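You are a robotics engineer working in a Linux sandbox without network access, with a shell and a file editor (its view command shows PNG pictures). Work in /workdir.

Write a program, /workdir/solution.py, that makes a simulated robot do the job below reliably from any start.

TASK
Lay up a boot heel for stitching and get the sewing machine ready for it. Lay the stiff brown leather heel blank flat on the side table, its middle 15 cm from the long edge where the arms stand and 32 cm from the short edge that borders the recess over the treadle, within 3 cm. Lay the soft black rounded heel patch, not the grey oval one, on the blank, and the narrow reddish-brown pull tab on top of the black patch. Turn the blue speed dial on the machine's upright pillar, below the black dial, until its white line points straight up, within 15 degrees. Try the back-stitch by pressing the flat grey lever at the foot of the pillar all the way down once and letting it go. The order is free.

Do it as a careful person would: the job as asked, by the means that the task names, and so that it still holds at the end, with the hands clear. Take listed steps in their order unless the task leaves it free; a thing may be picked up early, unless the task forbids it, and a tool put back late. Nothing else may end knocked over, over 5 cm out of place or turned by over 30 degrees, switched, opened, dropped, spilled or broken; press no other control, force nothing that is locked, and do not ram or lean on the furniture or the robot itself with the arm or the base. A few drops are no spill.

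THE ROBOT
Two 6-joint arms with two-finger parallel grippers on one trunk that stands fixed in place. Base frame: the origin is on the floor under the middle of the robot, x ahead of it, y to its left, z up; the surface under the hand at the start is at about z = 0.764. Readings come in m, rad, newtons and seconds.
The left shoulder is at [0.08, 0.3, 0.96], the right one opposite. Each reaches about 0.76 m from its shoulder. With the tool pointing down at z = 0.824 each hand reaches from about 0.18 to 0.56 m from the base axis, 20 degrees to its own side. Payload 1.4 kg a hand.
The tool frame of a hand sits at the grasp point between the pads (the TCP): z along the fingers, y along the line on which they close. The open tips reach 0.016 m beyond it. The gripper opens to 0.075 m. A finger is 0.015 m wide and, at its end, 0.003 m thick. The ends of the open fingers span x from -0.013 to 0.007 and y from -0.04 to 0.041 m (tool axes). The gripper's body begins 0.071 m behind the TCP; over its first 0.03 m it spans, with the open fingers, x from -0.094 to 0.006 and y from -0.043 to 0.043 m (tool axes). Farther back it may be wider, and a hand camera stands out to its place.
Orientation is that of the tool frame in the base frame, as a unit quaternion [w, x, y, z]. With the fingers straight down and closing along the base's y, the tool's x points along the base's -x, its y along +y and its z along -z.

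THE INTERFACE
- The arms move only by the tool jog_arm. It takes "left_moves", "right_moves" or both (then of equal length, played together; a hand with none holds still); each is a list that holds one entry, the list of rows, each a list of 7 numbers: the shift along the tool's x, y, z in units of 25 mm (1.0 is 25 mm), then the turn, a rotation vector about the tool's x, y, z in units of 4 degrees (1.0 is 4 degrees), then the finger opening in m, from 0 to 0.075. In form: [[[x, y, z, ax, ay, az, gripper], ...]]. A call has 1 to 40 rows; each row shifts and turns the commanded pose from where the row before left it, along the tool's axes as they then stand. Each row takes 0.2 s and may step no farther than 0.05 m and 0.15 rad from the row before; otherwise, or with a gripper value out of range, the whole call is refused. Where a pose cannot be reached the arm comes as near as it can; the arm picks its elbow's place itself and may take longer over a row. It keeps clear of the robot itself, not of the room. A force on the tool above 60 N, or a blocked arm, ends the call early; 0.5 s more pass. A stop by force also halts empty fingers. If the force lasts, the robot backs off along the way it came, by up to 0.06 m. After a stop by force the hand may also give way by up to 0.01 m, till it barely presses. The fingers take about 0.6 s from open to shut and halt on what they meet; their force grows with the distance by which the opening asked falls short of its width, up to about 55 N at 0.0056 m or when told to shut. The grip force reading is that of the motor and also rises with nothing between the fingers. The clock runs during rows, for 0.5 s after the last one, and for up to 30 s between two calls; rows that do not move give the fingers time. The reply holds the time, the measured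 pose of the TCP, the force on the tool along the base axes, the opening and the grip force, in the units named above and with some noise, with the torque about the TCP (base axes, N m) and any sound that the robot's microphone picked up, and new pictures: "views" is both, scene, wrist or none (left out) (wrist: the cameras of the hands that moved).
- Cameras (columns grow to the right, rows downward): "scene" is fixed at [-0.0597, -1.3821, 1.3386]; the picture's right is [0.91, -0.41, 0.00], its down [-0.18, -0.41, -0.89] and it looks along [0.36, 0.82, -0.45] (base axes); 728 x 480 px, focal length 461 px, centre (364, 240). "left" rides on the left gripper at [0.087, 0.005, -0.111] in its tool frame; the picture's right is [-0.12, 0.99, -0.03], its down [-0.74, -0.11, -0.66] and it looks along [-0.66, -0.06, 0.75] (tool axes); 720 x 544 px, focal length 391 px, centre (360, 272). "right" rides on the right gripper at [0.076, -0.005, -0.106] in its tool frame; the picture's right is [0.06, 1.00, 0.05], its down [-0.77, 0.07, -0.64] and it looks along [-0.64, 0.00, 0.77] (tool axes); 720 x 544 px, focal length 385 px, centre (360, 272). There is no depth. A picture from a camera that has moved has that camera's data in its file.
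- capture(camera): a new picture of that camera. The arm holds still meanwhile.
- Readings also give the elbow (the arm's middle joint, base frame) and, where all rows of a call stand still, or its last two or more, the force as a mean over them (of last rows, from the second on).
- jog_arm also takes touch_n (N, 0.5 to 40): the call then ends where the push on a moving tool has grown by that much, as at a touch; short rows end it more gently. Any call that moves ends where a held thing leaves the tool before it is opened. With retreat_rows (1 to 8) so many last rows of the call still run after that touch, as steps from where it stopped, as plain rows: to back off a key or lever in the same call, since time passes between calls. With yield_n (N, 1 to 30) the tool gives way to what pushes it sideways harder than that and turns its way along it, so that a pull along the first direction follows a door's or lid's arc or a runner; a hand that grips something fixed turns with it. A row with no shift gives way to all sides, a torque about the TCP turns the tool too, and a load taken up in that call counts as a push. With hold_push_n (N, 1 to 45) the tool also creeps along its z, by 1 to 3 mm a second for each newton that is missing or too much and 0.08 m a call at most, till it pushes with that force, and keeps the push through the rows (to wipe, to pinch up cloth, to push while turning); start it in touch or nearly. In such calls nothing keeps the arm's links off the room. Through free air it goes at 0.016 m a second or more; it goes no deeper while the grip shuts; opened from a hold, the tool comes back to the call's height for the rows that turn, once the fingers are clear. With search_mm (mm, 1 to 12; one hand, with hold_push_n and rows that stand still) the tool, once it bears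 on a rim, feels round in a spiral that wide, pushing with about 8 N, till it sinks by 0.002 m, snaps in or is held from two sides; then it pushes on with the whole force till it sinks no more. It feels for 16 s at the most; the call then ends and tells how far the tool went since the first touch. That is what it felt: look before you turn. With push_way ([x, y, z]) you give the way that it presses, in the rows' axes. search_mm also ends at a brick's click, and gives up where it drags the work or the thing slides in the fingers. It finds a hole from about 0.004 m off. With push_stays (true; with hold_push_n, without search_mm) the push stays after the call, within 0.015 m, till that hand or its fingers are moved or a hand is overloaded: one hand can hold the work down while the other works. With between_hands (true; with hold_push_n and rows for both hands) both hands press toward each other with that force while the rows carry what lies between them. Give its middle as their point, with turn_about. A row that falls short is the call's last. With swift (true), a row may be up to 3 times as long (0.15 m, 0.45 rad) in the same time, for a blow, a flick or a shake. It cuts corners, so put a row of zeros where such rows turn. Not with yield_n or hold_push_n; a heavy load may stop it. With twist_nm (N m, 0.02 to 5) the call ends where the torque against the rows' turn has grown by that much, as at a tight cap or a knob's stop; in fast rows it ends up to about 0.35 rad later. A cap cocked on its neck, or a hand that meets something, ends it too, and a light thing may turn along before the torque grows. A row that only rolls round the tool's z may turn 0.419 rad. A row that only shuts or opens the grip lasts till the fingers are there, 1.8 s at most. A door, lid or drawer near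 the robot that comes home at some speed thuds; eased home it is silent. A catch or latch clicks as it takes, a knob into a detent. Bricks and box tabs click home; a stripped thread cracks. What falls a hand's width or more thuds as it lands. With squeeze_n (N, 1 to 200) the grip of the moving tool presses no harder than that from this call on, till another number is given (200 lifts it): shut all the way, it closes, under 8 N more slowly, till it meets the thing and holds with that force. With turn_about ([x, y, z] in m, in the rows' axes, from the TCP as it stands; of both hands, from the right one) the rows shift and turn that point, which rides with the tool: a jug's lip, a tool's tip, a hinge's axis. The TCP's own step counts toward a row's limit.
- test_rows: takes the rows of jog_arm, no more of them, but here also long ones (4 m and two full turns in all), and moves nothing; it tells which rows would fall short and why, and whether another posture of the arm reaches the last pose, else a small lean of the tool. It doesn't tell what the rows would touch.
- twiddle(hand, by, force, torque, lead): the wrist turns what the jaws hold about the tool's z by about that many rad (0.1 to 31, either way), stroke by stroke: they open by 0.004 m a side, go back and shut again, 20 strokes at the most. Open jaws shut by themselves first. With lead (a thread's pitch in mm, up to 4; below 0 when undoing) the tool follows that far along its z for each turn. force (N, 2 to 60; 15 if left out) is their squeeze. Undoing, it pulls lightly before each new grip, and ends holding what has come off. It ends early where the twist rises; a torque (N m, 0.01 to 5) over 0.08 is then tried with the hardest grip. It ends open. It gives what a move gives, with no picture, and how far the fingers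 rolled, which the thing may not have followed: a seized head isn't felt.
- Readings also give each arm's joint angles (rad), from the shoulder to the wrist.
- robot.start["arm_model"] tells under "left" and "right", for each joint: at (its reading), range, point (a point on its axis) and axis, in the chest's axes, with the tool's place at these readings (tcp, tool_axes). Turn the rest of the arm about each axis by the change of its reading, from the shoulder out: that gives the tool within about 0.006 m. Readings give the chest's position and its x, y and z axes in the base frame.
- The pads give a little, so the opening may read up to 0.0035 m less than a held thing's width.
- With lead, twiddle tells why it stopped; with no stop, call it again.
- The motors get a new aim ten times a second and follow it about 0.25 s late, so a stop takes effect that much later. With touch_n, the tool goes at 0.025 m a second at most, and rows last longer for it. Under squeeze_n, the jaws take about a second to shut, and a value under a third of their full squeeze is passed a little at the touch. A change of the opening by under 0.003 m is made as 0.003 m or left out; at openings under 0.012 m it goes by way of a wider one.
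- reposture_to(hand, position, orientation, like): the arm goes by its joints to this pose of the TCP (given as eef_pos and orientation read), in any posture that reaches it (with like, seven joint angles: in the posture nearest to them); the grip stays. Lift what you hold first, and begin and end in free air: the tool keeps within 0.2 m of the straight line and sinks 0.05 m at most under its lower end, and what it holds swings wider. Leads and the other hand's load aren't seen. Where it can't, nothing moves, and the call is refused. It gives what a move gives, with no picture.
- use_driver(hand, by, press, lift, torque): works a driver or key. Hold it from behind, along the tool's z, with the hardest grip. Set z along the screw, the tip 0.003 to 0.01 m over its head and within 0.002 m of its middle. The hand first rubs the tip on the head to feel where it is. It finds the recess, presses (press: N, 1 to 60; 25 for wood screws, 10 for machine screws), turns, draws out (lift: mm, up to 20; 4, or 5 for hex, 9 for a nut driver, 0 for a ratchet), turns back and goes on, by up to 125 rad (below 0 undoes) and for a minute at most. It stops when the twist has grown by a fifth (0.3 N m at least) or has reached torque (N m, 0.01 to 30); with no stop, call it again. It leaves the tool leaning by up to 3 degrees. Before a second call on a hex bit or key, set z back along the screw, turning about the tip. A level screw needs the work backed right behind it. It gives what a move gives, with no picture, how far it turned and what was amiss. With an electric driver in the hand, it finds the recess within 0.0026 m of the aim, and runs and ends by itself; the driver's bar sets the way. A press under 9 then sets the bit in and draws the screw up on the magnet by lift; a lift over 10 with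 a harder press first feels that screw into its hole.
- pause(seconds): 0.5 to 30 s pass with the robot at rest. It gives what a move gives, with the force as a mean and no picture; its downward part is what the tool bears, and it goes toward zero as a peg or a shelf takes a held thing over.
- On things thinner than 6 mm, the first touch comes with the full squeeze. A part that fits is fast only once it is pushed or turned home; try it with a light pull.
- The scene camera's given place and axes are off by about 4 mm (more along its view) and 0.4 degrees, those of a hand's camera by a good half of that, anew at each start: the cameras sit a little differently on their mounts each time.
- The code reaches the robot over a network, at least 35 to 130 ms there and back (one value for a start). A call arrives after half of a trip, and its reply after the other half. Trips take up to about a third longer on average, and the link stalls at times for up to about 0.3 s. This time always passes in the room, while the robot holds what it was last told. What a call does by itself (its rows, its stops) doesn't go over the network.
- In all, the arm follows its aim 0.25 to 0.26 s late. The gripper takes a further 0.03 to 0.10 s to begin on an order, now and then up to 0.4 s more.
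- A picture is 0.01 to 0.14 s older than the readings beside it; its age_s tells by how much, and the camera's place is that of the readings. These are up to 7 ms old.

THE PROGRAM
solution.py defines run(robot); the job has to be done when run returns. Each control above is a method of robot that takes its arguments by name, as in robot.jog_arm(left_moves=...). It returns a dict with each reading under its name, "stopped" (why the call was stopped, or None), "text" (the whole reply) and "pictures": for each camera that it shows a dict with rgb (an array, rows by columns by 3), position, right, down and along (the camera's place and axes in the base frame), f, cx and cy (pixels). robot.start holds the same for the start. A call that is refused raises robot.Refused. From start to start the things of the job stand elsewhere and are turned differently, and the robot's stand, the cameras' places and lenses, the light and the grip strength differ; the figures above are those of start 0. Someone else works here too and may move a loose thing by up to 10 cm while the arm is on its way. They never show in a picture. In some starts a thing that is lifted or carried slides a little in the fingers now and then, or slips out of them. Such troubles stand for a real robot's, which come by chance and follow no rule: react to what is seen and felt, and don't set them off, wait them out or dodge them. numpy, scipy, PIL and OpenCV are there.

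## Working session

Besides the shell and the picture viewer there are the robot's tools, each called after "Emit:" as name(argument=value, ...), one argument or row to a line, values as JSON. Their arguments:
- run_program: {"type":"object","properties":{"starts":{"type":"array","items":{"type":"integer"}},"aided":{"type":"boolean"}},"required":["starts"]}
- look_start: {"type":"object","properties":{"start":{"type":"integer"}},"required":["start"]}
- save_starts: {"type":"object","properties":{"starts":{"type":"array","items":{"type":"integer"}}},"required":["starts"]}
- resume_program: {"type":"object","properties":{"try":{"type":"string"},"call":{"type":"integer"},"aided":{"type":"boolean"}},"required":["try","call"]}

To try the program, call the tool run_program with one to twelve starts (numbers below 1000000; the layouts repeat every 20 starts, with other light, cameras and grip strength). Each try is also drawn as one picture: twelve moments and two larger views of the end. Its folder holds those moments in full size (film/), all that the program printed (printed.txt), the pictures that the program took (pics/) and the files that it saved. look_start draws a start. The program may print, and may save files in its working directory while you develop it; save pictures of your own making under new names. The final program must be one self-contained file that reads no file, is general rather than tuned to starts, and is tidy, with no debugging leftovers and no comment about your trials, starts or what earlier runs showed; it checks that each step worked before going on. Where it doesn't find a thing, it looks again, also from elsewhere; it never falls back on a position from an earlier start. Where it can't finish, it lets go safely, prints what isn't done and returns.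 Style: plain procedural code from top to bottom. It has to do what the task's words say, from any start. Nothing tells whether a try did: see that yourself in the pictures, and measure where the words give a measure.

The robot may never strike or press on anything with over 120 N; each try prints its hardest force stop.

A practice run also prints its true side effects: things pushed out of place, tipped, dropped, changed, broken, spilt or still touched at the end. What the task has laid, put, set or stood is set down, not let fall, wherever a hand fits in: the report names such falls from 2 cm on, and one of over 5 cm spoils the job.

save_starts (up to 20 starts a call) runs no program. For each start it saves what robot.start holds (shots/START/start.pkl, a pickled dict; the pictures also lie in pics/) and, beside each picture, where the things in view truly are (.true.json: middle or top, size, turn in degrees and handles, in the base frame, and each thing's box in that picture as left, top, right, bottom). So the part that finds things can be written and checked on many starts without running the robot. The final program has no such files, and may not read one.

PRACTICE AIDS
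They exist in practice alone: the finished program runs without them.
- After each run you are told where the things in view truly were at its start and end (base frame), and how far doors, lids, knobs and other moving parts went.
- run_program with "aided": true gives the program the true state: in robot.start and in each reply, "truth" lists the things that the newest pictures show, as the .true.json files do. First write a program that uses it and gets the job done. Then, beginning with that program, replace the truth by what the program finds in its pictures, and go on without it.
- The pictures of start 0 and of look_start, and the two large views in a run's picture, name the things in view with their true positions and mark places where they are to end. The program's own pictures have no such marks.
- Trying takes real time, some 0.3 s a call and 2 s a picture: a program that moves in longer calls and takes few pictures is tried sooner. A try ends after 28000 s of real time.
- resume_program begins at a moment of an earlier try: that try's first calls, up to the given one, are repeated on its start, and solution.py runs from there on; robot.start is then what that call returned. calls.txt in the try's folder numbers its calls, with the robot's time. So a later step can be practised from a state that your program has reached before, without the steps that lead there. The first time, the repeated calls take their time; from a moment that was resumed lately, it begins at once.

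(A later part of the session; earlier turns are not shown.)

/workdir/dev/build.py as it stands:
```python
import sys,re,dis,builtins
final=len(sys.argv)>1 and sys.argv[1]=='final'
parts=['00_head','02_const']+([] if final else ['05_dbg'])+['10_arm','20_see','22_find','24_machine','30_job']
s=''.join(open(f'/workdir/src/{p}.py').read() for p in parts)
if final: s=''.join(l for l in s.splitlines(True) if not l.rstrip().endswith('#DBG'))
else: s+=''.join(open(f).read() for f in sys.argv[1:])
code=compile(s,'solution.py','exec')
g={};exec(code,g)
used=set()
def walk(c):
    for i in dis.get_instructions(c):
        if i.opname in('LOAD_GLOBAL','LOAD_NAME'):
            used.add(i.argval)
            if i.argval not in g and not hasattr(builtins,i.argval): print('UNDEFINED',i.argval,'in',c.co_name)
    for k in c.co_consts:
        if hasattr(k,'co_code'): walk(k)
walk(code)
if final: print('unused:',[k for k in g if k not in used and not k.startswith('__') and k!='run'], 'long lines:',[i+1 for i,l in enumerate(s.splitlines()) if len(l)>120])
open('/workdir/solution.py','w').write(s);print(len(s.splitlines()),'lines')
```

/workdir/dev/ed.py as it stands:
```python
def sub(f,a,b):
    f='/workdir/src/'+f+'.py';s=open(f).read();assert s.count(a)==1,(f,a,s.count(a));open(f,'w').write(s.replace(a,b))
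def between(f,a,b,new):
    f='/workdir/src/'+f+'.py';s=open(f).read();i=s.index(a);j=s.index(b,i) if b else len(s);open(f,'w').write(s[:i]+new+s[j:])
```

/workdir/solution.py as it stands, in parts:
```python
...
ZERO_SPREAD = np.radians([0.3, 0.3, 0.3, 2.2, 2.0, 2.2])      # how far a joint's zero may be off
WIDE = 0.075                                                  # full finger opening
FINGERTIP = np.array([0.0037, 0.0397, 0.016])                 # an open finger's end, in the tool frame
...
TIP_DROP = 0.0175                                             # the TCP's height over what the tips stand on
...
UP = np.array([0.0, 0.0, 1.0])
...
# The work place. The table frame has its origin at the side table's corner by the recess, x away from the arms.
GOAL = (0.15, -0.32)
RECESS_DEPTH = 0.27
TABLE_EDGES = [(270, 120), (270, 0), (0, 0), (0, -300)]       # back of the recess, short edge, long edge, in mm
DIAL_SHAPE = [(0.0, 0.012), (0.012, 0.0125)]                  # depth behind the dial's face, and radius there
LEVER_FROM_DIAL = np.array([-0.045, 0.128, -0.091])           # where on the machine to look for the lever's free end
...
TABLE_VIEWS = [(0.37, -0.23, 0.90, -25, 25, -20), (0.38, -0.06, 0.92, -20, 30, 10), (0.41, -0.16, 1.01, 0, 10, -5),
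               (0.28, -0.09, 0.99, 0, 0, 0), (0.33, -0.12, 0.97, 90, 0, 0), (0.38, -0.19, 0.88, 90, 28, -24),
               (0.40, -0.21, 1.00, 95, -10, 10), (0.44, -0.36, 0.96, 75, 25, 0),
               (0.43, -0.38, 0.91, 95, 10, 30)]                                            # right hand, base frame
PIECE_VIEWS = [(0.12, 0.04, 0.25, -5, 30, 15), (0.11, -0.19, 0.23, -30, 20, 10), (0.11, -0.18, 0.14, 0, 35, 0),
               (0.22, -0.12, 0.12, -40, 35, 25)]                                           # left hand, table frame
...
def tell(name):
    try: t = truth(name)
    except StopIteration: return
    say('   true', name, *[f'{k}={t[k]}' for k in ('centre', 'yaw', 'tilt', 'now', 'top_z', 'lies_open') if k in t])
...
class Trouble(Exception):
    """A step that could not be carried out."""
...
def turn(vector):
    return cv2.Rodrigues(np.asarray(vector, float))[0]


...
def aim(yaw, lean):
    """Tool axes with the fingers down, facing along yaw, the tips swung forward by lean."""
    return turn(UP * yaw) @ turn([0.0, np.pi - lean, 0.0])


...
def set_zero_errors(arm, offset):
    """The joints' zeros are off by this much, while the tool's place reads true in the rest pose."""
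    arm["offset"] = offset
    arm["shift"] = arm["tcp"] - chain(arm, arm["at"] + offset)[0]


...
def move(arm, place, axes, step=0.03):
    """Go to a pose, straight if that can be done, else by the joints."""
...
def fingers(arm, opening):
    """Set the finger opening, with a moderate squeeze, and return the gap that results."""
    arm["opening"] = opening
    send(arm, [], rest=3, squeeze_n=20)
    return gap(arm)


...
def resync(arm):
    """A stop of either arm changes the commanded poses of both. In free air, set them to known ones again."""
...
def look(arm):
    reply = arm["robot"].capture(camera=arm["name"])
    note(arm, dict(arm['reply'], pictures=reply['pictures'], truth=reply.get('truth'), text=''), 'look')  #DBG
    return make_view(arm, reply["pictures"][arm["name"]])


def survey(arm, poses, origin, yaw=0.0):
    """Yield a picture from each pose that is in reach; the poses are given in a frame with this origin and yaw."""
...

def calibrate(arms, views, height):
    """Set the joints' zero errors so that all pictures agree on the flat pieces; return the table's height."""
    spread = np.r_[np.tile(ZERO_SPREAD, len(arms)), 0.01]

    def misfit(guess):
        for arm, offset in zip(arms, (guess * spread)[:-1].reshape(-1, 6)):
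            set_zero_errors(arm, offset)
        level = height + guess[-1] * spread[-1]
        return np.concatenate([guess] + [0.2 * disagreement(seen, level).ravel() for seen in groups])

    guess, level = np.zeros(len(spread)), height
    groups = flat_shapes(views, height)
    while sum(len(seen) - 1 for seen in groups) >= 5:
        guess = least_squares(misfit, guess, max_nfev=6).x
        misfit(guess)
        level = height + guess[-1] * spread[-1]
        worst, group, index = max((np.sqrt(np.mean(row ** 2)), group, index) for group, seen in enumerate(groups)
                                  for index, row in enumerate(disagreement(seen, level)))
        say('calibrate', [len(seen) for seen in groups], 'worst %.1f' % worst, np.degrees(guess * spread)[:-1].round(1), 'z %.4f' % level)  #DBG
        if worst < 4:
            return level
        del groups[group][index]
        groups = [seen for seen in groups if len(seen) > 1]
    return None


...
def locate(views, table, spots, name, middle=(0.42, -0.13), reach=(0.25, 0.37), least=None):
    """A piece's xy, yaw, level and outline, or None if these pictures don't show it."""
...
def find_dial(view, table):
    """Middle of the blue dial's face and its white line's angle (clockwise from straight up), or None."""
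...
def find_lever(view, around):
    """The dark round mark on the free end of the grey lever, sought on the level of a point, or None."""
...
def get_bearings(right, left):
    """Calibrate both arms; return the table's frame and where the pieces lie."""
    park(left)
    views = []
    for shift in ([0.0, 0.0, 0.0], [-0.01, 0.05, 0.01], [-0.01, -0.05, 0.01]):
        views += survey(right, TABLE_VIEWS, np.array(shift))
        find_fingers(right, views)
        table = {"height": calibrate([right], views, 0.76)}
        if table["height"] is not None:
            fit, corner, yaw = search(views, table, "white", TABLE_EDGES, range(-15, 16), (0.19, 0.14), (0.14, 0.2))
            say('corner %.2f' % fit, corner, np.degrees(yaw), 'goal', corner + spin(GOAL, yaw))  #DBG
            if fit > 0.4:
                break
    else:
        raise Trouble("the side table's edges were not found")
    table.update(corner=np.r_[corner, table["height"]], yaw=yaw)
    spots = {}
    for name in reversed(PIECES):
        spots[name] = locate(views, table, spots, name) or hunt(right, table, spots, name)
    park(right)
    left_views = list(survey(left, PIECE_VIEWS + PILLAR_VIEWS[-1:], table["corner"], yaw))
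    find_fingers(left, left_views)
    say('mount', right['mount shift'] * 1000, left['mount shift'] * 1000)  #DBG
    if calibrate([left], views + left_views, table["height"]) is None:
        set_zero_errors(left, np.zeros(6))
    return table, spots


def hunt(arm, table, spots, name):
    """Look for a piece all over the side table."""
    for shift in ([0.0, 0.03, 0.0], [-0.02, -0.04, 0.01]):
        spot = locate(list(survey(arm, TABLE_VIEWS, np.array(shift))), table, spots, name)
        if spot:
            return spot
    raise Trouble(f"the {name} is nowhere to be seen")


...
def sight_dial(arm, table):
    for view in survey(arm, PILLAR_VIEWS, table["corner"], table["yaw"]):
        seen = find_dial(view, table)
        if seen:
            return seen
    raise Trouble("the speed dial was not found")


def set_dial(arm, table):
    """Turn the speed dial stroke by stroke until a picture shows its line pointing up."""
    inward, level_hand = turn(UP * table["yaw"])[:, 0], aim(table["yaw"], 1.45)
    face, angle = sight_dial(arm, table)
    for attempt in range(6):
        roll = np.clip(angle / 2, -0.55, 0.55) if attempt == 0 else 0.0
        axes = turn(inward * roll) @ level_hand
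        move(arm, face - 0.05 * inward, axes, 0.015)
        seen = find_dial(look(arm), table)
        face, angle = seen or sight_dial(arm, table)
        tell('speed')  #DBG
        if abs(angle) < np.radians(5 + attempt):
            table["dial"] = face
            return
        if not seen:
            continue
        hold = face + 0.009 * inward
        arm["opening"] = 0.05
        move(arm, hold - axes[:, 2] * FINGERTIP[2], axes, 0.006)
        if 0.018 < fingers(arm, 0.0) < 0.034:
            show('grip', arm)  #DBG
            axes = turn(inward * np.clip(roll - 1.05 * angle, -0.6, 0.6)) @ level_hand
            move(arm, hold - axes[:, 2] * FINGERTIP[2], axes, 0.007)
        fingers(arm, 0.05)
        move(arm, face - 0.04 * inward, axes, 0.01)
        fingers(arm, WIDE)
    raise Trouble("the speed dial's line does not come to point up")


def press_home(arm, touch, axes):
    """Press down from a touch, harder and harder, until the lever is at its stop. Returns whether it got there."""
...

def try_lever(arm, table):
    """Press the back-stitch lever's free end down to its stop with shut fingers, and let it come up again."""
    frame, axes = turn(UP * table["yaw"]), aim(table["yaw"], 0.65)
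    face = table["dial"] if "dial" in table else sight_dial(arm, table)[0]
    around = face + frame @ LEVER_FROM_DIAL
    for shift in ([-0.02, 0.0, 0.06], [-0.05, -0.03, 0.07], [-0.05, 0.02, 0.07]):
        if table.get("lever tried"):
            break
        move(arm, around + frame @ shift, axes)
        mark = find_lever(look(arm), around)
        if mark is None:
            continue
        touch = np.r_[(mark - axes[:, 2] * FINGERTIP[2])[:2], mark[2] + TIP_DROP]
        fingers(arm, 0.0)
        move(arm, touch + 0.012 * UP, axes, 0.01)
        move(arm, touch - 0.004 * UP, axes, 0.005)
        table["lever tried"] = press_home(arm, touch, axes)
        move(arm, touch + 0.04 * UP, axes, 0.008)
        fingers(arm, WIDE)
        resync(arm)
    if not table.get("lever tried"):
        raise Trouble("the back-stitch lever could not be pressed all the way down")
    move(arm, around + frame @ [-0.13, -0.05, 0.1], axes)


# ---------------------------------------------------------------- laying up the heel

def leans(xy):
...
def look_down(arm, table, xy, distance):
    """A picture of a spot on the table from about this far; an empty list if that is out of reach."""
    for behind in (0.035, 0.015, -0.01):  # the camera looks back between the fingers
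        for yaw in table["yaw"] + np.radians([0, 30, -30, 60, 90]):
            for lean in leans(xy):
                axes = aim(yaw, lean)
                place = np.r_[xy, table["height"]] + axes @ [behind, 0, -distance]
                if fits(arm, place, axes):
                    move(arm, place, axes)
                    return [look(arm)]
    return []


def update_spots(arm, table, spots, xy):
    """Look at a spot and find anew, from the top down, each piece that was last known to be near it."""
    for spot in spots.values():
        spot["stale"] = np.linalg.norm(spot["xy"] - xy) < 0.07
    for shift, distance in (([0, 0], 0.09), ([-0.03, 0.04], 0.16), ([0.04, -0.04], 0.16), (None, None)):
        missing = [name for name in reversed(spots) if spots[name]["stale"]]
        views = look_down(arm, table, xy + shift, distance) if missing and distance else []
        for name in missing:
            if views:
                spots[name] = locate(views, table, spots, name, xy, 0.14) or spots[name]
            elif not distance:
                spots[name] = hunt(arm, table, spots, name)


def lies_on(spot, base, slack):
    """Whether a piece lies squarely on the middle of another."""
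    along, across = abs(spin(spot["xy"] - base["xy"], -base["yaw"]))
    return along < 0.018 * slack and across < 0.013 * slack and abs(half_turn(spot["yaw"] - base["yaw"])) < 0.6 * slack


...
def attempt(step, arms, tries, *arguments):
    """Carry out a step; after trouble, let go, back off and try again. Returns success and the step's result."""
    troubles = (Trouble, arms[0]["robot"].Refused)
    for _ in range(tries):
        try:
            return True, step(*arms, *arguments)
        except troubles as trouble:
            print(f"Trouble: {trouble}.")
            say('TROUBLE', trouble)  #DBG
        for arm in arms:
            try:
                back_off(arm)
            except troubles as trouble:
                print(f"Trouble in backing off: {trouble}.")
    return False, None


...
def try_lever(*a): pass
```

View /tmp/m.png

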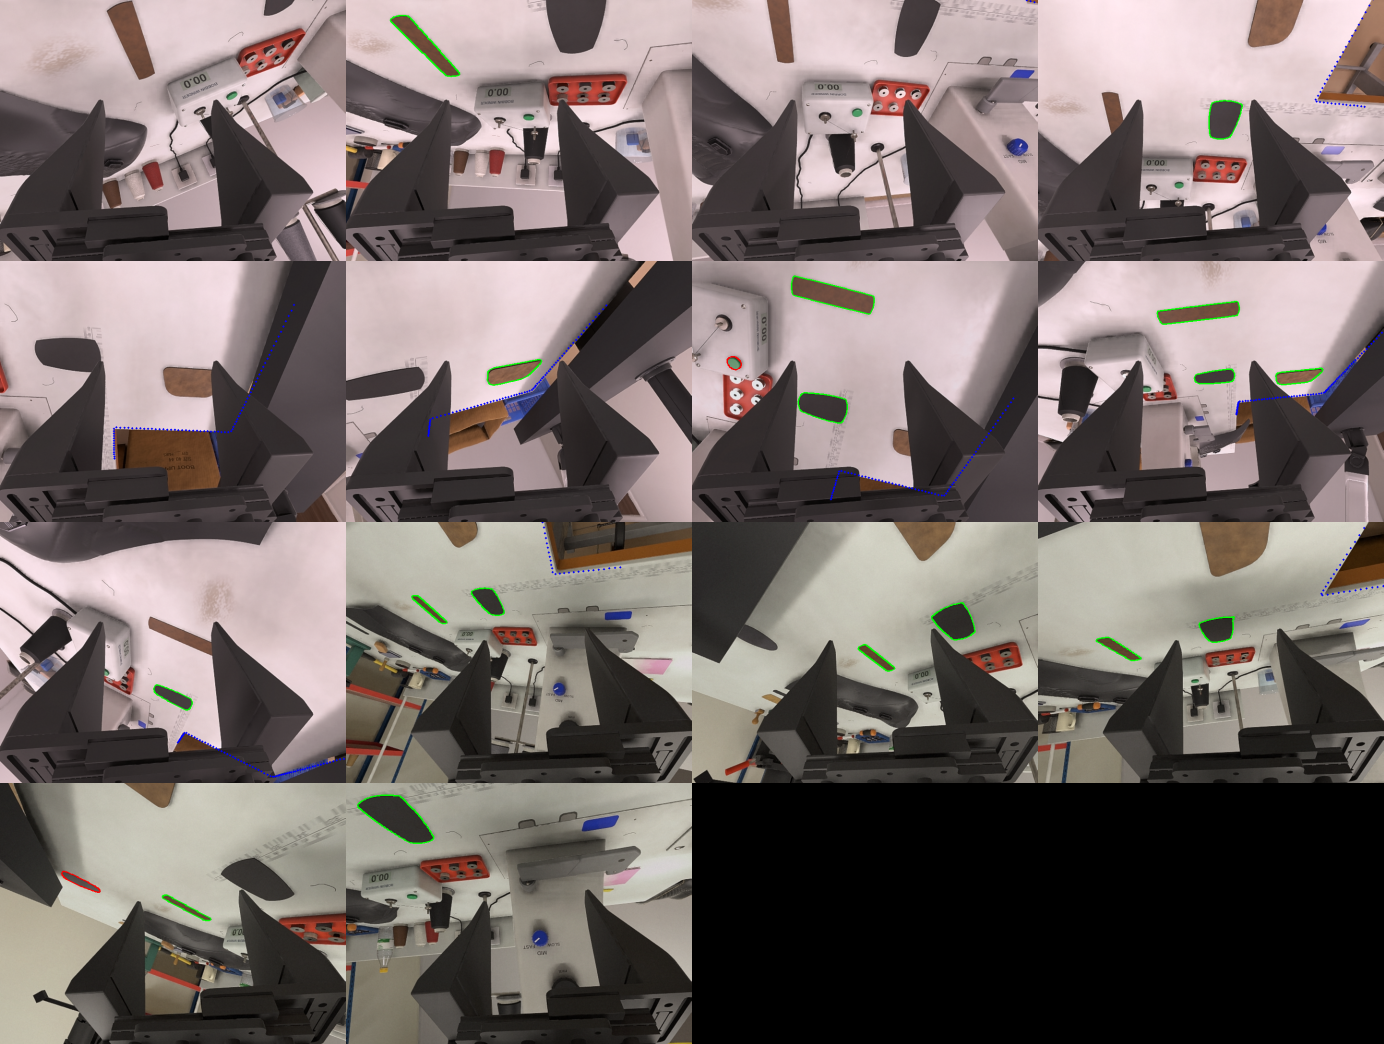

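```bash
cd /workdir && python3 - <<'E'
exec(open('/workdir/dev/ed.py').read())
sub('20_see','for seen in groups) >= 5:','for seen in groups) >= 8:')
sub('20_see','''def calibrate(arms, views, height):
    """Set the joints' zero errors so that all pictures agree on the flat pieces; return the table's height."""
    spread = np.r_[np.tile(ZERO_SPREAD, len(arms)), 0.01]

    def misfit(guess):
        for arm, offset in zip(arms, (guess * spread)[:-1].reshape(-1, 6)):
            set_zero_errors(arm, offset)
''','''def calibrate(arm, views, height):
    """Set the joints' zero errors so that all pictures agree on the flat pieces.

    Returns the table's height, or None if the pictures show too little.
    """
    spread = np.r_[ZERO_SPREAD, 0.01]

    def misfit(guess):
        set_zero_errors(arm, (guess * spread)[:-1])
''')
sub('30_job','calibrate([right], views, 0.76)','calibrate(right, views, TABLE_HEIGHT)')
sub('30_job','calibrate([left], ','calibrate(left, ')
sub('30_job','for shift in ([0.0, 0.0, 0.0], [-0.01, 0.05, 0.01], [-0.01, -0.05, 0.01]):\n        views += survey(right, TABLE_VIEWS, np.array(shift))','for shift in VIEW_SHIFTS:\n        views += survey(right, TABLE_VIEWS, shift)')
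sub('30_job','''    for shift in ([0.0, 0.03, 0.0], [-0.02, -0.04, 0.01]):
        spot = locate(list(survey(arm, TABLE_VIEWS, np.array(shift))), table, spots, name)''','''    for shift in VIEW_SHIFTS[::-1]:
        spot = locate(list(survey(arm, TABLE_VIEWS, shift)), table, spots, name)''')
sub('02_const','''GOAL = (0.15, -0.32)
''','''GOAL = (0.15, -0.32)
TABLE_HEIGHT = 0.76                                           # a first guess, to be measured
''')
sub('02_const','''PIECE_VIEWS =''','''VIEW_SHIFTS = np.array([(0.0, 0.0, 0.0), (-0.04, 0.02, 0.01), (0.0, -0.05, 0.01)])         # for further rounds
PIECE_VIEWS =''')
between('30_job','''    for attempt in range(6):''','''        if not seen:''','''    for stroke in range(6):
        roll = np.clip(angle / 2, -0.55, 0.55) if stroke == 0 else 0.0
        axes = turn(inward * roll) @ level_hand
        move(arm, face - 0.05 * inward, axes, 0.015)
        seen = find_dial(look(arm), table)
        face, angle = seen or sight_dial(arm, table)
        tell('speed')  #DBG
        if abs(angle) < np.radians(5 + stroke):
            table["dial"] = face
            return
''')
between('30_job','def try_lever','# ---------------------------------------------------------------- laying up','''def try_lever(arm, table):
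    """Press the back-stitch lever's free end down to its stop with shut fingers, and let it come up again."""
    if table.get("lever tried"):
        return
    frame, axes = turn(UP * table["yaw"]), aim(table["yaw"], 0.65)
    face = table["dial"] if "dial" in table else sight_dial(arm, table)[0]
    around = face + frame @ LEVER_FROM_DIAL
    for shift in ([-0.02, 0.0, 0.06], [-0.05, -0.03, 0.07], [-0.05, 0.02, 0.07]):
        move(arm, around + frame @ shift, axes)
        mark = find_lever(look(arm), around)
        if mark is None:
            continue
        touch = np.r_[(mark - axes[:, 2] * FINGERTIP[2])[:2], mark[2] + TIP_DROP]
        fingers(arm, 0.0)
        move(arm, touch + 0.012 * UP, axes, 0.01)
        move(arm, touch - 0.004 * UP, axes, 0.005)
        table["lever tried"] = press_home(arm, touch, axes)
        move(arm, touch + 0.04 * UP, axes, 0.008)
        fingers(arm, WIDE)
        resync(arm)
        if table["lever tried"]:
            move(arm, around + frame @ [-0.13, -0.05, 0.1], axes)
            return
    raise Trouble("the back-stitch lever could not be pressed all the way down")


''')
between('30_job','def update_spots','def lies_on','''def update_spots(arm, table, spots, xy):
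    """Look at a spot and find anew, from the top down, each piece that was last known to be near it."""
    for spot in spots.values():
        spot["stale"] = np.linalg.norm(spot["xy"] - xy) < 0.07
    missing = [name for name in reversed(spots) if spots[name]["stale"]]
    for shift, distance in (([0, 0], 0.09), ([-0.03, 0.04], 0.16), ([0.04, -0.04], 0.16)):
        view = look_down(arm, table, xy + shift, distance) if missing else None
        for name in missing if view else []:
            spots[name] = locate([view], table, spots, name, xy, 0.14) or spots[name]
        missing = [name for name in missing if spots[name]["stale"]]
    for name in missing:
        spots[name] = hunt(arm, table, spots, name)


''')
sub('30_job','from about this far; an empty list if that is out of reach.','from about this far, or None if that is out of reach.')
sub('30_job','''                    return [look(arm)]
    return []
''','''                    return look(arm)
    return None
''')
sub('30_job','''troubles = (Trouble, arms[0]["robot"].Refused)''','''troubles = (Trouble, ValueError, arms[0]["robot"].Refused)''')
E
python3 dev/build.py final; sed -n '/^def take(/,$p' solution.py
```

```text
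unused: [] long lines: []
971 lines
def take(arm, table, spots, name, lean):
    """Grip a piece by its long edges. Returns the TCP's level there, or None if the piece is not where it was."""
    piece, before = PIECES[name], spots[name]
    move(arm, np.r_[before["xy"], table["height"] + 0.043], aim(before["yaw"], lean), 0.02)
    spot = locate([look(arm)], table, spots, name, before["xy"], 0.02, 0.43)
    if spot is None or not lies_on(spot, before, 1):
        return None
    spots[name], axes = spot, aim(spot["yaw"], lean)
    touch = max(spot["level"] - 0.003, table["height"]) + TIP_DROP
    arm["opening"] = piece["opening"]
    level = touch_down(arm, spot["xy"], axes, touch)
    fingers(arm, piece["grip"])
    check_hold(arm, name)
    return level


def check_hold(arm, name):
    least, most = PIECES[name]["held"]
    if not least < gap(arm) < most:
        raise Trouble(f"the {name} is not in the fingers")


def lay(arm, table, name, target, base, lean, level):
    """Carry the held piece low over the table and set it down, on the base piece if there is one."""
    piece = PIECES[name]
    place, axes = tool(arm)
    move(arm, np.r_[place[:2], level + piece["lift"]], axes, 0.005)
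    check_hold(arm, name)
    move(arm, np.r_[target["xy"], level + piece["lift"]], aim(target["yaw"], lean), 0.014)
    check_hold(arm, name)
    seen = locate([look(arm)], table, {}, base, target["xy"], 0.014, 0.3) if base else target
    if seen and base:
        seen = dict(target, xy=(seen["xy"] + target["xy"]) / 2)
    if seen:
        place, axes = np.r_[seen["xy"], level + piece["lay"]], aim(seen["yaw"], lean)
    else:
        print(f"The {base} is no longer there; putting the {name} back.")
        move(arm, np.r_[place[:2], level + piece["lift"]], axes, 0.014)
        place[2] = level + 0.004
    move(arm, place, axes, 0.004)
    for opening in np.arange(gap(arm) + 0.014, piece["opening"] - 0.006, 0.014):
        fingers(arm, opening)
    fingers(arm, piece["opening"])
    move(arm, np.r_[place[:2], level + 0.028], axes, 0.008)
    fingers(arm, WIDE)


def lay_up_heel(right, left, table, spots):
    """Move one piece at a time, looking at the outcome of each move, until the stack lies at the goal."""
    for count in range(20):
        job = next_move(table, spots, 1.0 if count < 10 else 1.4)
        if job is None:
            return
        name, target, base = job
        hand = choose_hand((right, left), table, spots[name], target)
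        for stop in [] if hand else free_spots(table, spots, name):
            hand = choose_hand([right], table, stop, target) and choose_hand((right, left), table, spots[name], stop)
            if hand:
                target, base = stop, None
                break
        if not hand:
            raise Trouble(f"the {name} is out of reach")
        arm, lean = hand
        if arm is left:
            park(right)
        try:
            if not slide_off(arm, table, spots, name):
                level = take(arm, table, spots, name, lean)
                if level is not None:
                    lay(arm, table, name, target, base, lean, level)
        except Trouble as trouble:
            print(f"Trying again: {trouble}.")
            xy = tool(arm)[0][:2]
            back_off(arm)
        else:
            xy = tool(arm)[0][:2]
        park(left)
        moved = [each for each in PIECES if each == name or name == BLANK and lies_on(spots[each], spots[BLANK], 3)]
        for each in moved:
            spots[each] = dict(spots.pop(each), xy=xy)
        update_spots(right, table, spots, xy)
        if base and np.linalg.norm(spots[base]["xy"] - xy) >= 0.07:
            update_spots(right, table, spots, spots[base]["xy"])
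    raise Trouble("the pieces do not stay where they are laid")


# ---------------------------------------------------------------- the job

def attempt(step, arms, tries, *arguments):
    """Carry out a step; after trouble, let go, back off and try again. Returns success and the step's result."""
    troubles = (Trouble, ValueError, arms[0]["robot"].Refused)
    for _ in range(tries):
        try:
            return True, step(*arms, *arguments)
        except troubles as trouble:
            print(f"Trouble: {trouble}.")
        for arm in arms:
            try:
                back_off(arm)
            except troubles as trouble:
                print(f"Trouble in backing off: {trouble}.")
    return False, None


def run(robot):
    right, left = make_arm(robot, "right"), make_arm(robot, "left")
    right["other"], left["other"] = left, right
    done = dict.fromkeys(["setting the speed dial", "trying the back-stitch", "laying up the heel"], False)
    found, bearings = attempt(get_bearings, [right, left], 2)
    if found:
        table, spots = bearings
        done["setting the speed dial"] = attempt(set_dial, [left], 2, table)[0]
        done["trying the back-stitch"] = attempt(try_lever, [left], 2, table)[0]
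        attempt(park, [left], 2)
        done["laying up the heel"] = attempt(lay_up_heel, [right, left], 2, table, spots)[0]
    for arm in (left, right):
        attempt(park, [arm], 2)
    undone = [step for step in done if not done[step]]
    print("Not done: " + ", ".join(undone) + "." if undone else "All done.")
```

```bash
cd /workdir && sed -n 1,330p solution.py
```

```text
"""Lay up a boot heel (blank, patch, pull tab), set the speed dial and try the back-stitch lever.

Lengths are in m and angles in rad unless a name says otherwise.
"""
import cv2
import numpy as np
from scipy import ndimage
from scipy.optimize import least_squares
from scipy.spatial.transform import Rotation

# The robot.
JOINTS = [0, 1, 3, 4, 5, 6]                                   # the third of the seven readings is a dummy
STIFFNESS = np.array([80.0, 80.0, 80.0, 10.0, 10.0, 10.0])    # N m / rad
FRICTION_LAG = np.radians([0.2, 0.62, 0.37, 0.32, 0.32, 0.3])  # how far a joint stops short of its command
ZERO_SPREAD = np.radians([0.3, 0.3, 0.3, 2.2, 2.0, 2.2])      # how far a joint's zero may be off
WIDE = 0.075                                                  # full finger opening
FINGERTIP = np.array([0.0037, 0.0397, 0.016])                 # an open finger's end, in the tool frame
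CAMERA = np.array([0.085, 0.0, -0.108])                       # about where a hand's camera is, in the tool frame
TIP_DROP = 0.0175                                             # the TCP's height over what the tips stand on
MOUNT_FRONT, MOUNT_UNDERSIDE, MOUNT_TOP = 0.165, 0.79, 0.856  # the plate that carries the arms
UP = np.array([0.0, 0.0, 1.0])

# The pieces, from the bottom of the stack up: outline in mm about the middle, the share of it that a picture must
# show, the finger openings around it and to grip it, the gap while it is held, and how high it is carried and let go.
# The soft pieces are pinched up by their edges; the fingers stay a little apart so as not to crease them.
BLANK, PATCH, TAB = "heel blank", "black patch", "pull tab"
PIECES = {
    BLANK: {"outline": [(-48, -32.5), (48, -32.5), (55, -29), (57.5, -22), (48, 18), (39, 28), (28, 32.5),
                        (-28, 32.5), (-39, 28), (-48, 18), (-57.5, -22), (-55, -29), (-48, -32.5)],
            "colour": "brown", "least fit": 0.45,
            "opening": WIDE, "grip": 0.0, "held": (0.058, 0.069), "lift": 0.016, "lay": 0.001},
    PATCH: {"outline": [(-50, 0), (-48, -16), (-43.5, -29.5), (-20, -31), (12, -28), (43, -21.5), (49, -9), (49, 9),
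                        (43, 21.5), (12, 28), (-20, 31), (-43.5, 29.5), (-48, 16), (-50, 0)],
            "colour": "black", "least fit": 0.47,
            "opening": WIDE, "grip": 0.0065, "held": (0.007, 0.025), "lift": 0.017, "lay": 0.009},
    TAB: {"outline": [(-65, 0), (-62, -13.5), (62, -13.5), (65, 0), (62, 13.5), (-62, 13.5), (-65, 0)],
          "colour": "brown", "least fit": 0.58,
          "opening": 0.045, "grip": 0.0065, "held": (0.007, 0.025), "lift": 0.027, "lay": 0.011},
}

# The work place. The table frame has its origin at the side table's corner by the recess, x away from the arms.
GOAL = (0.15, -0.32)
TABLE_HEIGHT = 0.76                                           # a first guess, to be measured
RECESS_DEPTH = 0.27
TABLE_EDGES = [(270, 120), (270, 0), (0, 0), (0, -300)]       # back of the recess, short edge, long edge, in mm
DIAL_SHAPE = [(0.0, 0.012), (0.012, 0.0125)]                  # depth behind the dial's face, and radius there
LEVER_FROM_DIAL = np.array([-0.045, 0.128, -0.091])           # where on the machine to look for the lever's free end
LEVER_TRAVEL = 0.034
LEVER_PUSHES = [0, 1.5, 3, 5, 8, 12, 16, 20, 25, 30, 35, 40]  # N

# Tool poses to look from: x, y, z, then yaw, lean and roll in degrees.
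TABLE_VIEWS = [(0.37, -0.23, 0.90, -25, 25, -20), (0.38, -0.06, 0.92, -20, 30, 10), (0.41, -0.16, 1.01, 0, 10, -5),
               (0.28, -0.09, 0.99, 0, 0, 0), (0.33, -0.12, 0.97, 90, 0, 0), (0.38, -0.19, 0.88, 90, 28, -24),
               (0.40, -0.21, 1.00, 95, -10, 10), (0.44, -0.36, 0.96, 75, 25, 0),
               (0.43, -0.38, 0.91, 95, 10, 30)]                                            # right hand, base frame
VIEW_SHIFTS = np.array([(0.0, 0.0, 0.0), (-0.04, 0.02, 0.01), (0.0, -0.05, 0.01)])         # for further rounds
PIECE_VIEWS = [(0.12, 0.04, 0.25, -5, 30, 15), (0.11, -0.19, 0.23, -30, 20, 10), (0.11, -0.18, 0.14, 0, 35, 0),
               (0.22, -0.12, 0.12, -40, 35, 25)]                                           # left hand, table frame
PILLAR_VIEWS = [(0.31, 0.0, 0.175, 0, 70, 0), (0.30, 0.04, 0.19, 0, 70, 0),
                (0.30, -0.04, 0.19, 0, 70, 0), (0.24, 0.0, 0.19, 0, 45, 0)]                # left hand, table frame


class Trouble(Exception):
    """A step that could not be carried out."""


# ---------------------------------------------------------------- kinematics

def turn(vector):
    return cv2.Rodrigues(np.asarray(vector, float))[0]


def rotvec(matrix):
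    return Rotation.from_matrix(matrix).as_rotvec()


def aim(yaw, lean):
    """Tool axes with the fingers down, facing along yaw, the tips swung forward by lean."""
    return turn(UP * yaw) @ turn([0.0, np.pi - lean, 0.0])


def make_arm(robot, name):
    start = robot.start
    model = start["arm_model"][name]
    chest = np.array(start["chest position"])
    low, high = np.array(model["range"])[JOINTS].T
    low[2] = 0.55  # keeps the elbow from stretching straight
    joints = np.array(start[name + "_joint angles"])[JOINTS]
    return {"robot": robot, "name": name, "low": low + 0.05, "high": high - 0.05,
            "at": np.array(model["at"])[JOINTS], "axis": np.array(model["axis"])[JOINTS],
            "point": np.array(model["point"])[JOINTS] + chest, "tcp": np.array(model["tcp"]) + chest,
            "axes": Rotation.from_matrix(np.array(model["tool_axes"]).T).as_matrix(),
            "offset": np.zeros(6), "shift": np.zeros(3), "mount shift": np.zeros(3),
            "joints": joints, "command": joints, "opening": WIDE, "reply": start, "sounds": 0, "stopped": False}


def chain(arm, angles):
    """Tool place, tool axes and Jacobian at these joint angles."""
    axes, shift, lines, points = np.eye(3), np.zeros(3), [], []
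    for axis, point, angle in zip(arm["axis"], arm["point"], angles - arm["at"]):
        lines.append(axes @ axis)
        points.append(axes @ point + shift)
        step = turn(axis * angle)
        shift = shift + axes @ (point - step @ point)
        axes = axes @ step
    place = axes @ arm["tcp"] + shift
    return place, axes @ arm["axes"], np.hstack([np.cross(lines, place - points), lines]).T


def set_zero_errors(arm, offset):
    """The joints' zeros are off by this much, while the tool's place reads true in the rest pose."""
    arm["offset"] = offset
    arm["shift"] = arm["tcp"] - chain(arm, arm["at"] + offset)[0]


def actual(arm, joints):
    """Tool place, tool axes and Jacobian at these readings, with the zero errors taken out."""
    place, axes, jacobian = chain(arm, joints + arm["offset"])
    return place + arm["shift"], axes, jacobian


def tool(arm):
    return actual(arm, arm["joints"])[:2]


def solve(arm, place, axes, seed=None):
    """Joint readings that put the tool at a pose, or None if it is out of reach."""
    joints = arm["at"] if seed is None else seed
    weight = np.array([1, 1, 1, 0.2, 0.2, 0.2])
    for _ in range(40):
        now, now_axes, jacobian = actual(arm, joints)
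        error = weight * np.r_[place - now, rotvec(axes @ now_axes.T)]
        if np.linalg.norm(error) < 3e-5:
            return joints
        jacobian = jacobian * weight[:, None]
        step = jacobian.T @ np.linalg.solve(jacobian @ jacobian.T + 3e-5 * np.eye(6), error)
        moved = np.clip(joints + step / max(1.0, abs(step).max() / 0.4), arm["low"], arm["high"])
        if abs(moved - joints).max() < 1e-5:
            break
        joints = moved
    return None


# ---------------------------------------------------------------- moving

def take_reply(arm, reply):
    arm["reply"] = reply
    arm["joints"] = np.array(reply[arm["name"] + "_joint angles"])[JOINTS]
    arm["sounds"] += bool(reply.get("heard"))


def send(arm, commands, slow=1, rest=0, **options):
    """Play joint commands in at least `slow` jog rows each, then `rest` rows that stand still."""
    rows, reached = [], []
    for command in commands:
        before = reached[-1] if reached else arm["command"]
        (p0, r0, _), (p1, r1, _) = chain(arm, before), chain(arm, command)
        parts = int(max(np.linalg.norm(p1 - p0) / 0.04, np.linalg.norm(rotvec(r0.T @ r1)) / 0.13)) + slow
        for part in np.linspace(before, command, parts + 1)[1:]:
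            p1, r1, _ = chain(arm, part)
            row = np.r_[r0.T @ (p1 - p0) / 0.025, np.degrees(rotvec(r0.T @ r1)) / 4, arm["opening"]]
            rows.append(row.tolist())
            reached.append(part)
            p0, r0 = p1, r1
    reached += [reached[-1] if reached else arm["command"]] * rest
    rows += [[0.0] * 6 + [float(arm["opening"])]] * rest
    for first in range(0, len(rows), 40):
        moves = {arm["name"] + "_moves": [rows[first:first + 40]]}
        reply = arm["robot"].jog_arm(**moves, **options)
        take_reply(arm, reply)
        if reply["stopped"] or "out of reach" in reply["text"]:
            arm["command"], arm["stopped"] = arm["joints"], True
            raise Trouble(f"the {arm['name']} arm stopped: {reply['stopped'] or 'out of reach'}")
        arm["command"] = reached[first:first + 40][-1]


def follow(arm, path, push=0.0, slow=1):
    """Run along joint readings. The commands lead by the friction lag and by the give for a downward push (N)."""
    commands, before, lead = [], arm["joints"], np.zeros(6)
    for joints in path:
        lead = np.clip(lead + (joints - before) / 0.001, -1, 1)
        commands.append(joints + lead * FRICTION_LAG - push * actual(arm, joints)[2][2] / STIFFNESS)
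        before = joints
    send(arm, commands, slow)


def eased(count):
    """Shares of a way in about `count` even steps, with shorter ones to start and to stop."""
    shares = np.cumsum([0.1, 0.5] + [1.0] * max(count - 1, 0) + [0.5, 0.15])
    return shares / shares[-1]


def straight(arm, place, axes, step):
    """Joint readings along the straight way to a pose, or None where that leaves the reach."""
    now, now_axes = tool(arm)
    swing = rotvec(now_axes.T @ axes)
    count = int(max(np.linalg.norm(place - now) / step, np.linalg.norm(swing) / min(0.12, 12 * step))) + 1
    path = [arm["joints"]]
    for share in eased(count):
        path.append(solve(arm, now + share * (place - now), now_axes @ turn(share * swing), path[-1]))
        if path[-1] is None:
            return None
    return path[1:]


def move(arm, place, axes, step=0.03):
    """Go to a pose, straight if that can be done, else by the joints."""
    path = straight(arm, place, axes, step)
    if path is None:
        goal = solve(arm, place, axes)
        if goal is None:
            raise Trouble(f"the {arm['name']} hand cannot reach {np.round(place, 2)}")
        swing = goal - arm["joints"]
        path = arm["joints"] + eased(int(abs(swing).max() / (3 * step)) + 1)[:, None] * swing
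    follow(arm, path)


def sink(arm, xy, axes, push, floor):
    """Lower the tool over a spot in small steps, pushing with so many N, until it sinks no farther."""
    level = np.inf
    while level - tool(arm)[0][2] > 0.001:
        level = tool(arm)[0][2]
        joints = solve(arm, np.r_[xy, level - 0.004], axes, arm["joints"])
        if level < floor or joints is None:
            raise Trouble("the fingertips met nothing on the way down")
        follow(arm, [joints], push, slow=3)


def fingers(arm, opening):
    """Set the finger opening, with a moderate squeeze, and return the gap that results."""
    arm["opening"] = opening
    send(arm, [], rest=3, squeeze_n=20)
    return gap(arm)


def gap(arm):
    return arm["reply"][arm["name"] + "_finger_gap"]


def fits(arm, place, axes):
    """Whether a pose is well within reach and keeps the camera off the mounting plate."""
    lens = place + axes @ CAMERA
    if np.hypot(max(lens[0] - MOUNT_FRONT, 0), max(lens[2] - MOUNT_TOP, 0)) < 0.04:
        return False
    outward = place - arm["point"][1]
    return solve(arm, place + 0.006 * outward / np.linalg.norm(outward), axes) is not None


def resync(arm):
    """A stop of either arm changes the commanded poses of both. In free air, set them to known ones again."""
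    for each in (arm["other"], arm) if arm["stopped"] else ():
        joints = each["joints"]
        place, axes, _ = chain(each, joints)
        take_reply(each, each["robot"].reposture_to(
            hand=each["name"], position=place.tolist(), like=np.insert(joints, 2, 0).tolist(),
            orientation=np.roll(Rotation.from_matrix(axes).as_quat(), 1).tolist()))
        each["command"], each["stopped"] = joints, False


def back_off(arm):
    """Let go and draw back into free air."""
    fingers(arm, WIDE)
    place, axes = tool(arm)
    for away in (-0.06 * axes[:, 2], 0.06 * UP, 0.03 * UP):
        if fits(arm, place + away, axes):
            move(arm, place + away, axes, 0.01)
            break
    resync(arm)


def park(arm):
    place = np.array([0.33, 0.42 if arm["name"] == "left" else -0.42, 0.95])
    if np.linalg.norm(tool(arm)[0] - place) > 0.02:
        move(arm, place, aim(0, 0))


# ---------------------------------------------------------------- pictures

def make_view(arm, picture):
    """A picture with the table's white scaled to 1, and the readings it was taken at."""
    rgb = cv2.GaussianBlur(np.asarray(picture["rgb"], np.float32), (0, 0), 1.0) + 1
    light = rgb.mean(2)
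    rgb /= rgb[light >= np.percentile(light, 75)].mean(0)
    axes = Rotation.from_matrix(np.stack([picture[key] for key in ("right", "down", "along")], 1)).as_matrix()
    place, tool_axes, _ = chain(arm, arm["joints"])
    return {"arm": arm, "joints": arm["joints"], "rgb": rgb, "f": picture["f"],
            "centre": np.array([picture["cx"], picture["cy"]]) - 0.5,
            "mount": tool_axes.T @ (picture["position"] - place), "mount axes": tool_axes.T @ axes}


def look(arm):
    reply = arm["robot"].capture(camera=arm["name"])
    return make_view(arm, reply["pictures"][arm["name"]])


def survey(arm, poses, origin, yaw=0.0):
    """Yield a picture from each pose that is in reach; the poses are given in a frame with this origin and yaw."""
    for pose in poses:
        swing, lean, roll = np.radians(pose[3:])
        place, axes = origin + turn(UP * yaw) @ pose[:3], aim(yaw + swing, lean) @ turn([roll, 0, 0])
        if solve(arm, place, axes) is not None:
            move(arm, place, axes)
            yield look(arm)


def camera(view):
    """Place and axes of the camera, with the arm's known errors taken out."""
    arm = view["arm"]
    place, axes, _ = actual(arm, view["joints"])
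    return place + axes @ (view["mount"] + arm["mount shift"]), axes @ view["mount axes"]


def rays(view, pixels):
    """The camera's place and the directions in which it sees these pixels."""
    place, axes = camera(view)
    return place, np.c_[(pixels - view["centre"]) / view["f"], np.ones(len(pixels))] @ axes.T


def on_level(view, pixels, height):
    """x and y where these pixels meet a level plane."""
    place, ways = rays(view, pixels)
    return place[:2] + ways[:, :2] * (height - place[2]) / np.minimum(ways[:, 2:], -0.05)


def project(view, points):
    place, axes = camera(view)
    seen = (points - place) @ axes
    return seen[..., :2] / np.maximum(seen[..., 2:], 1e-4) * view["f"] + view["centre"]
```

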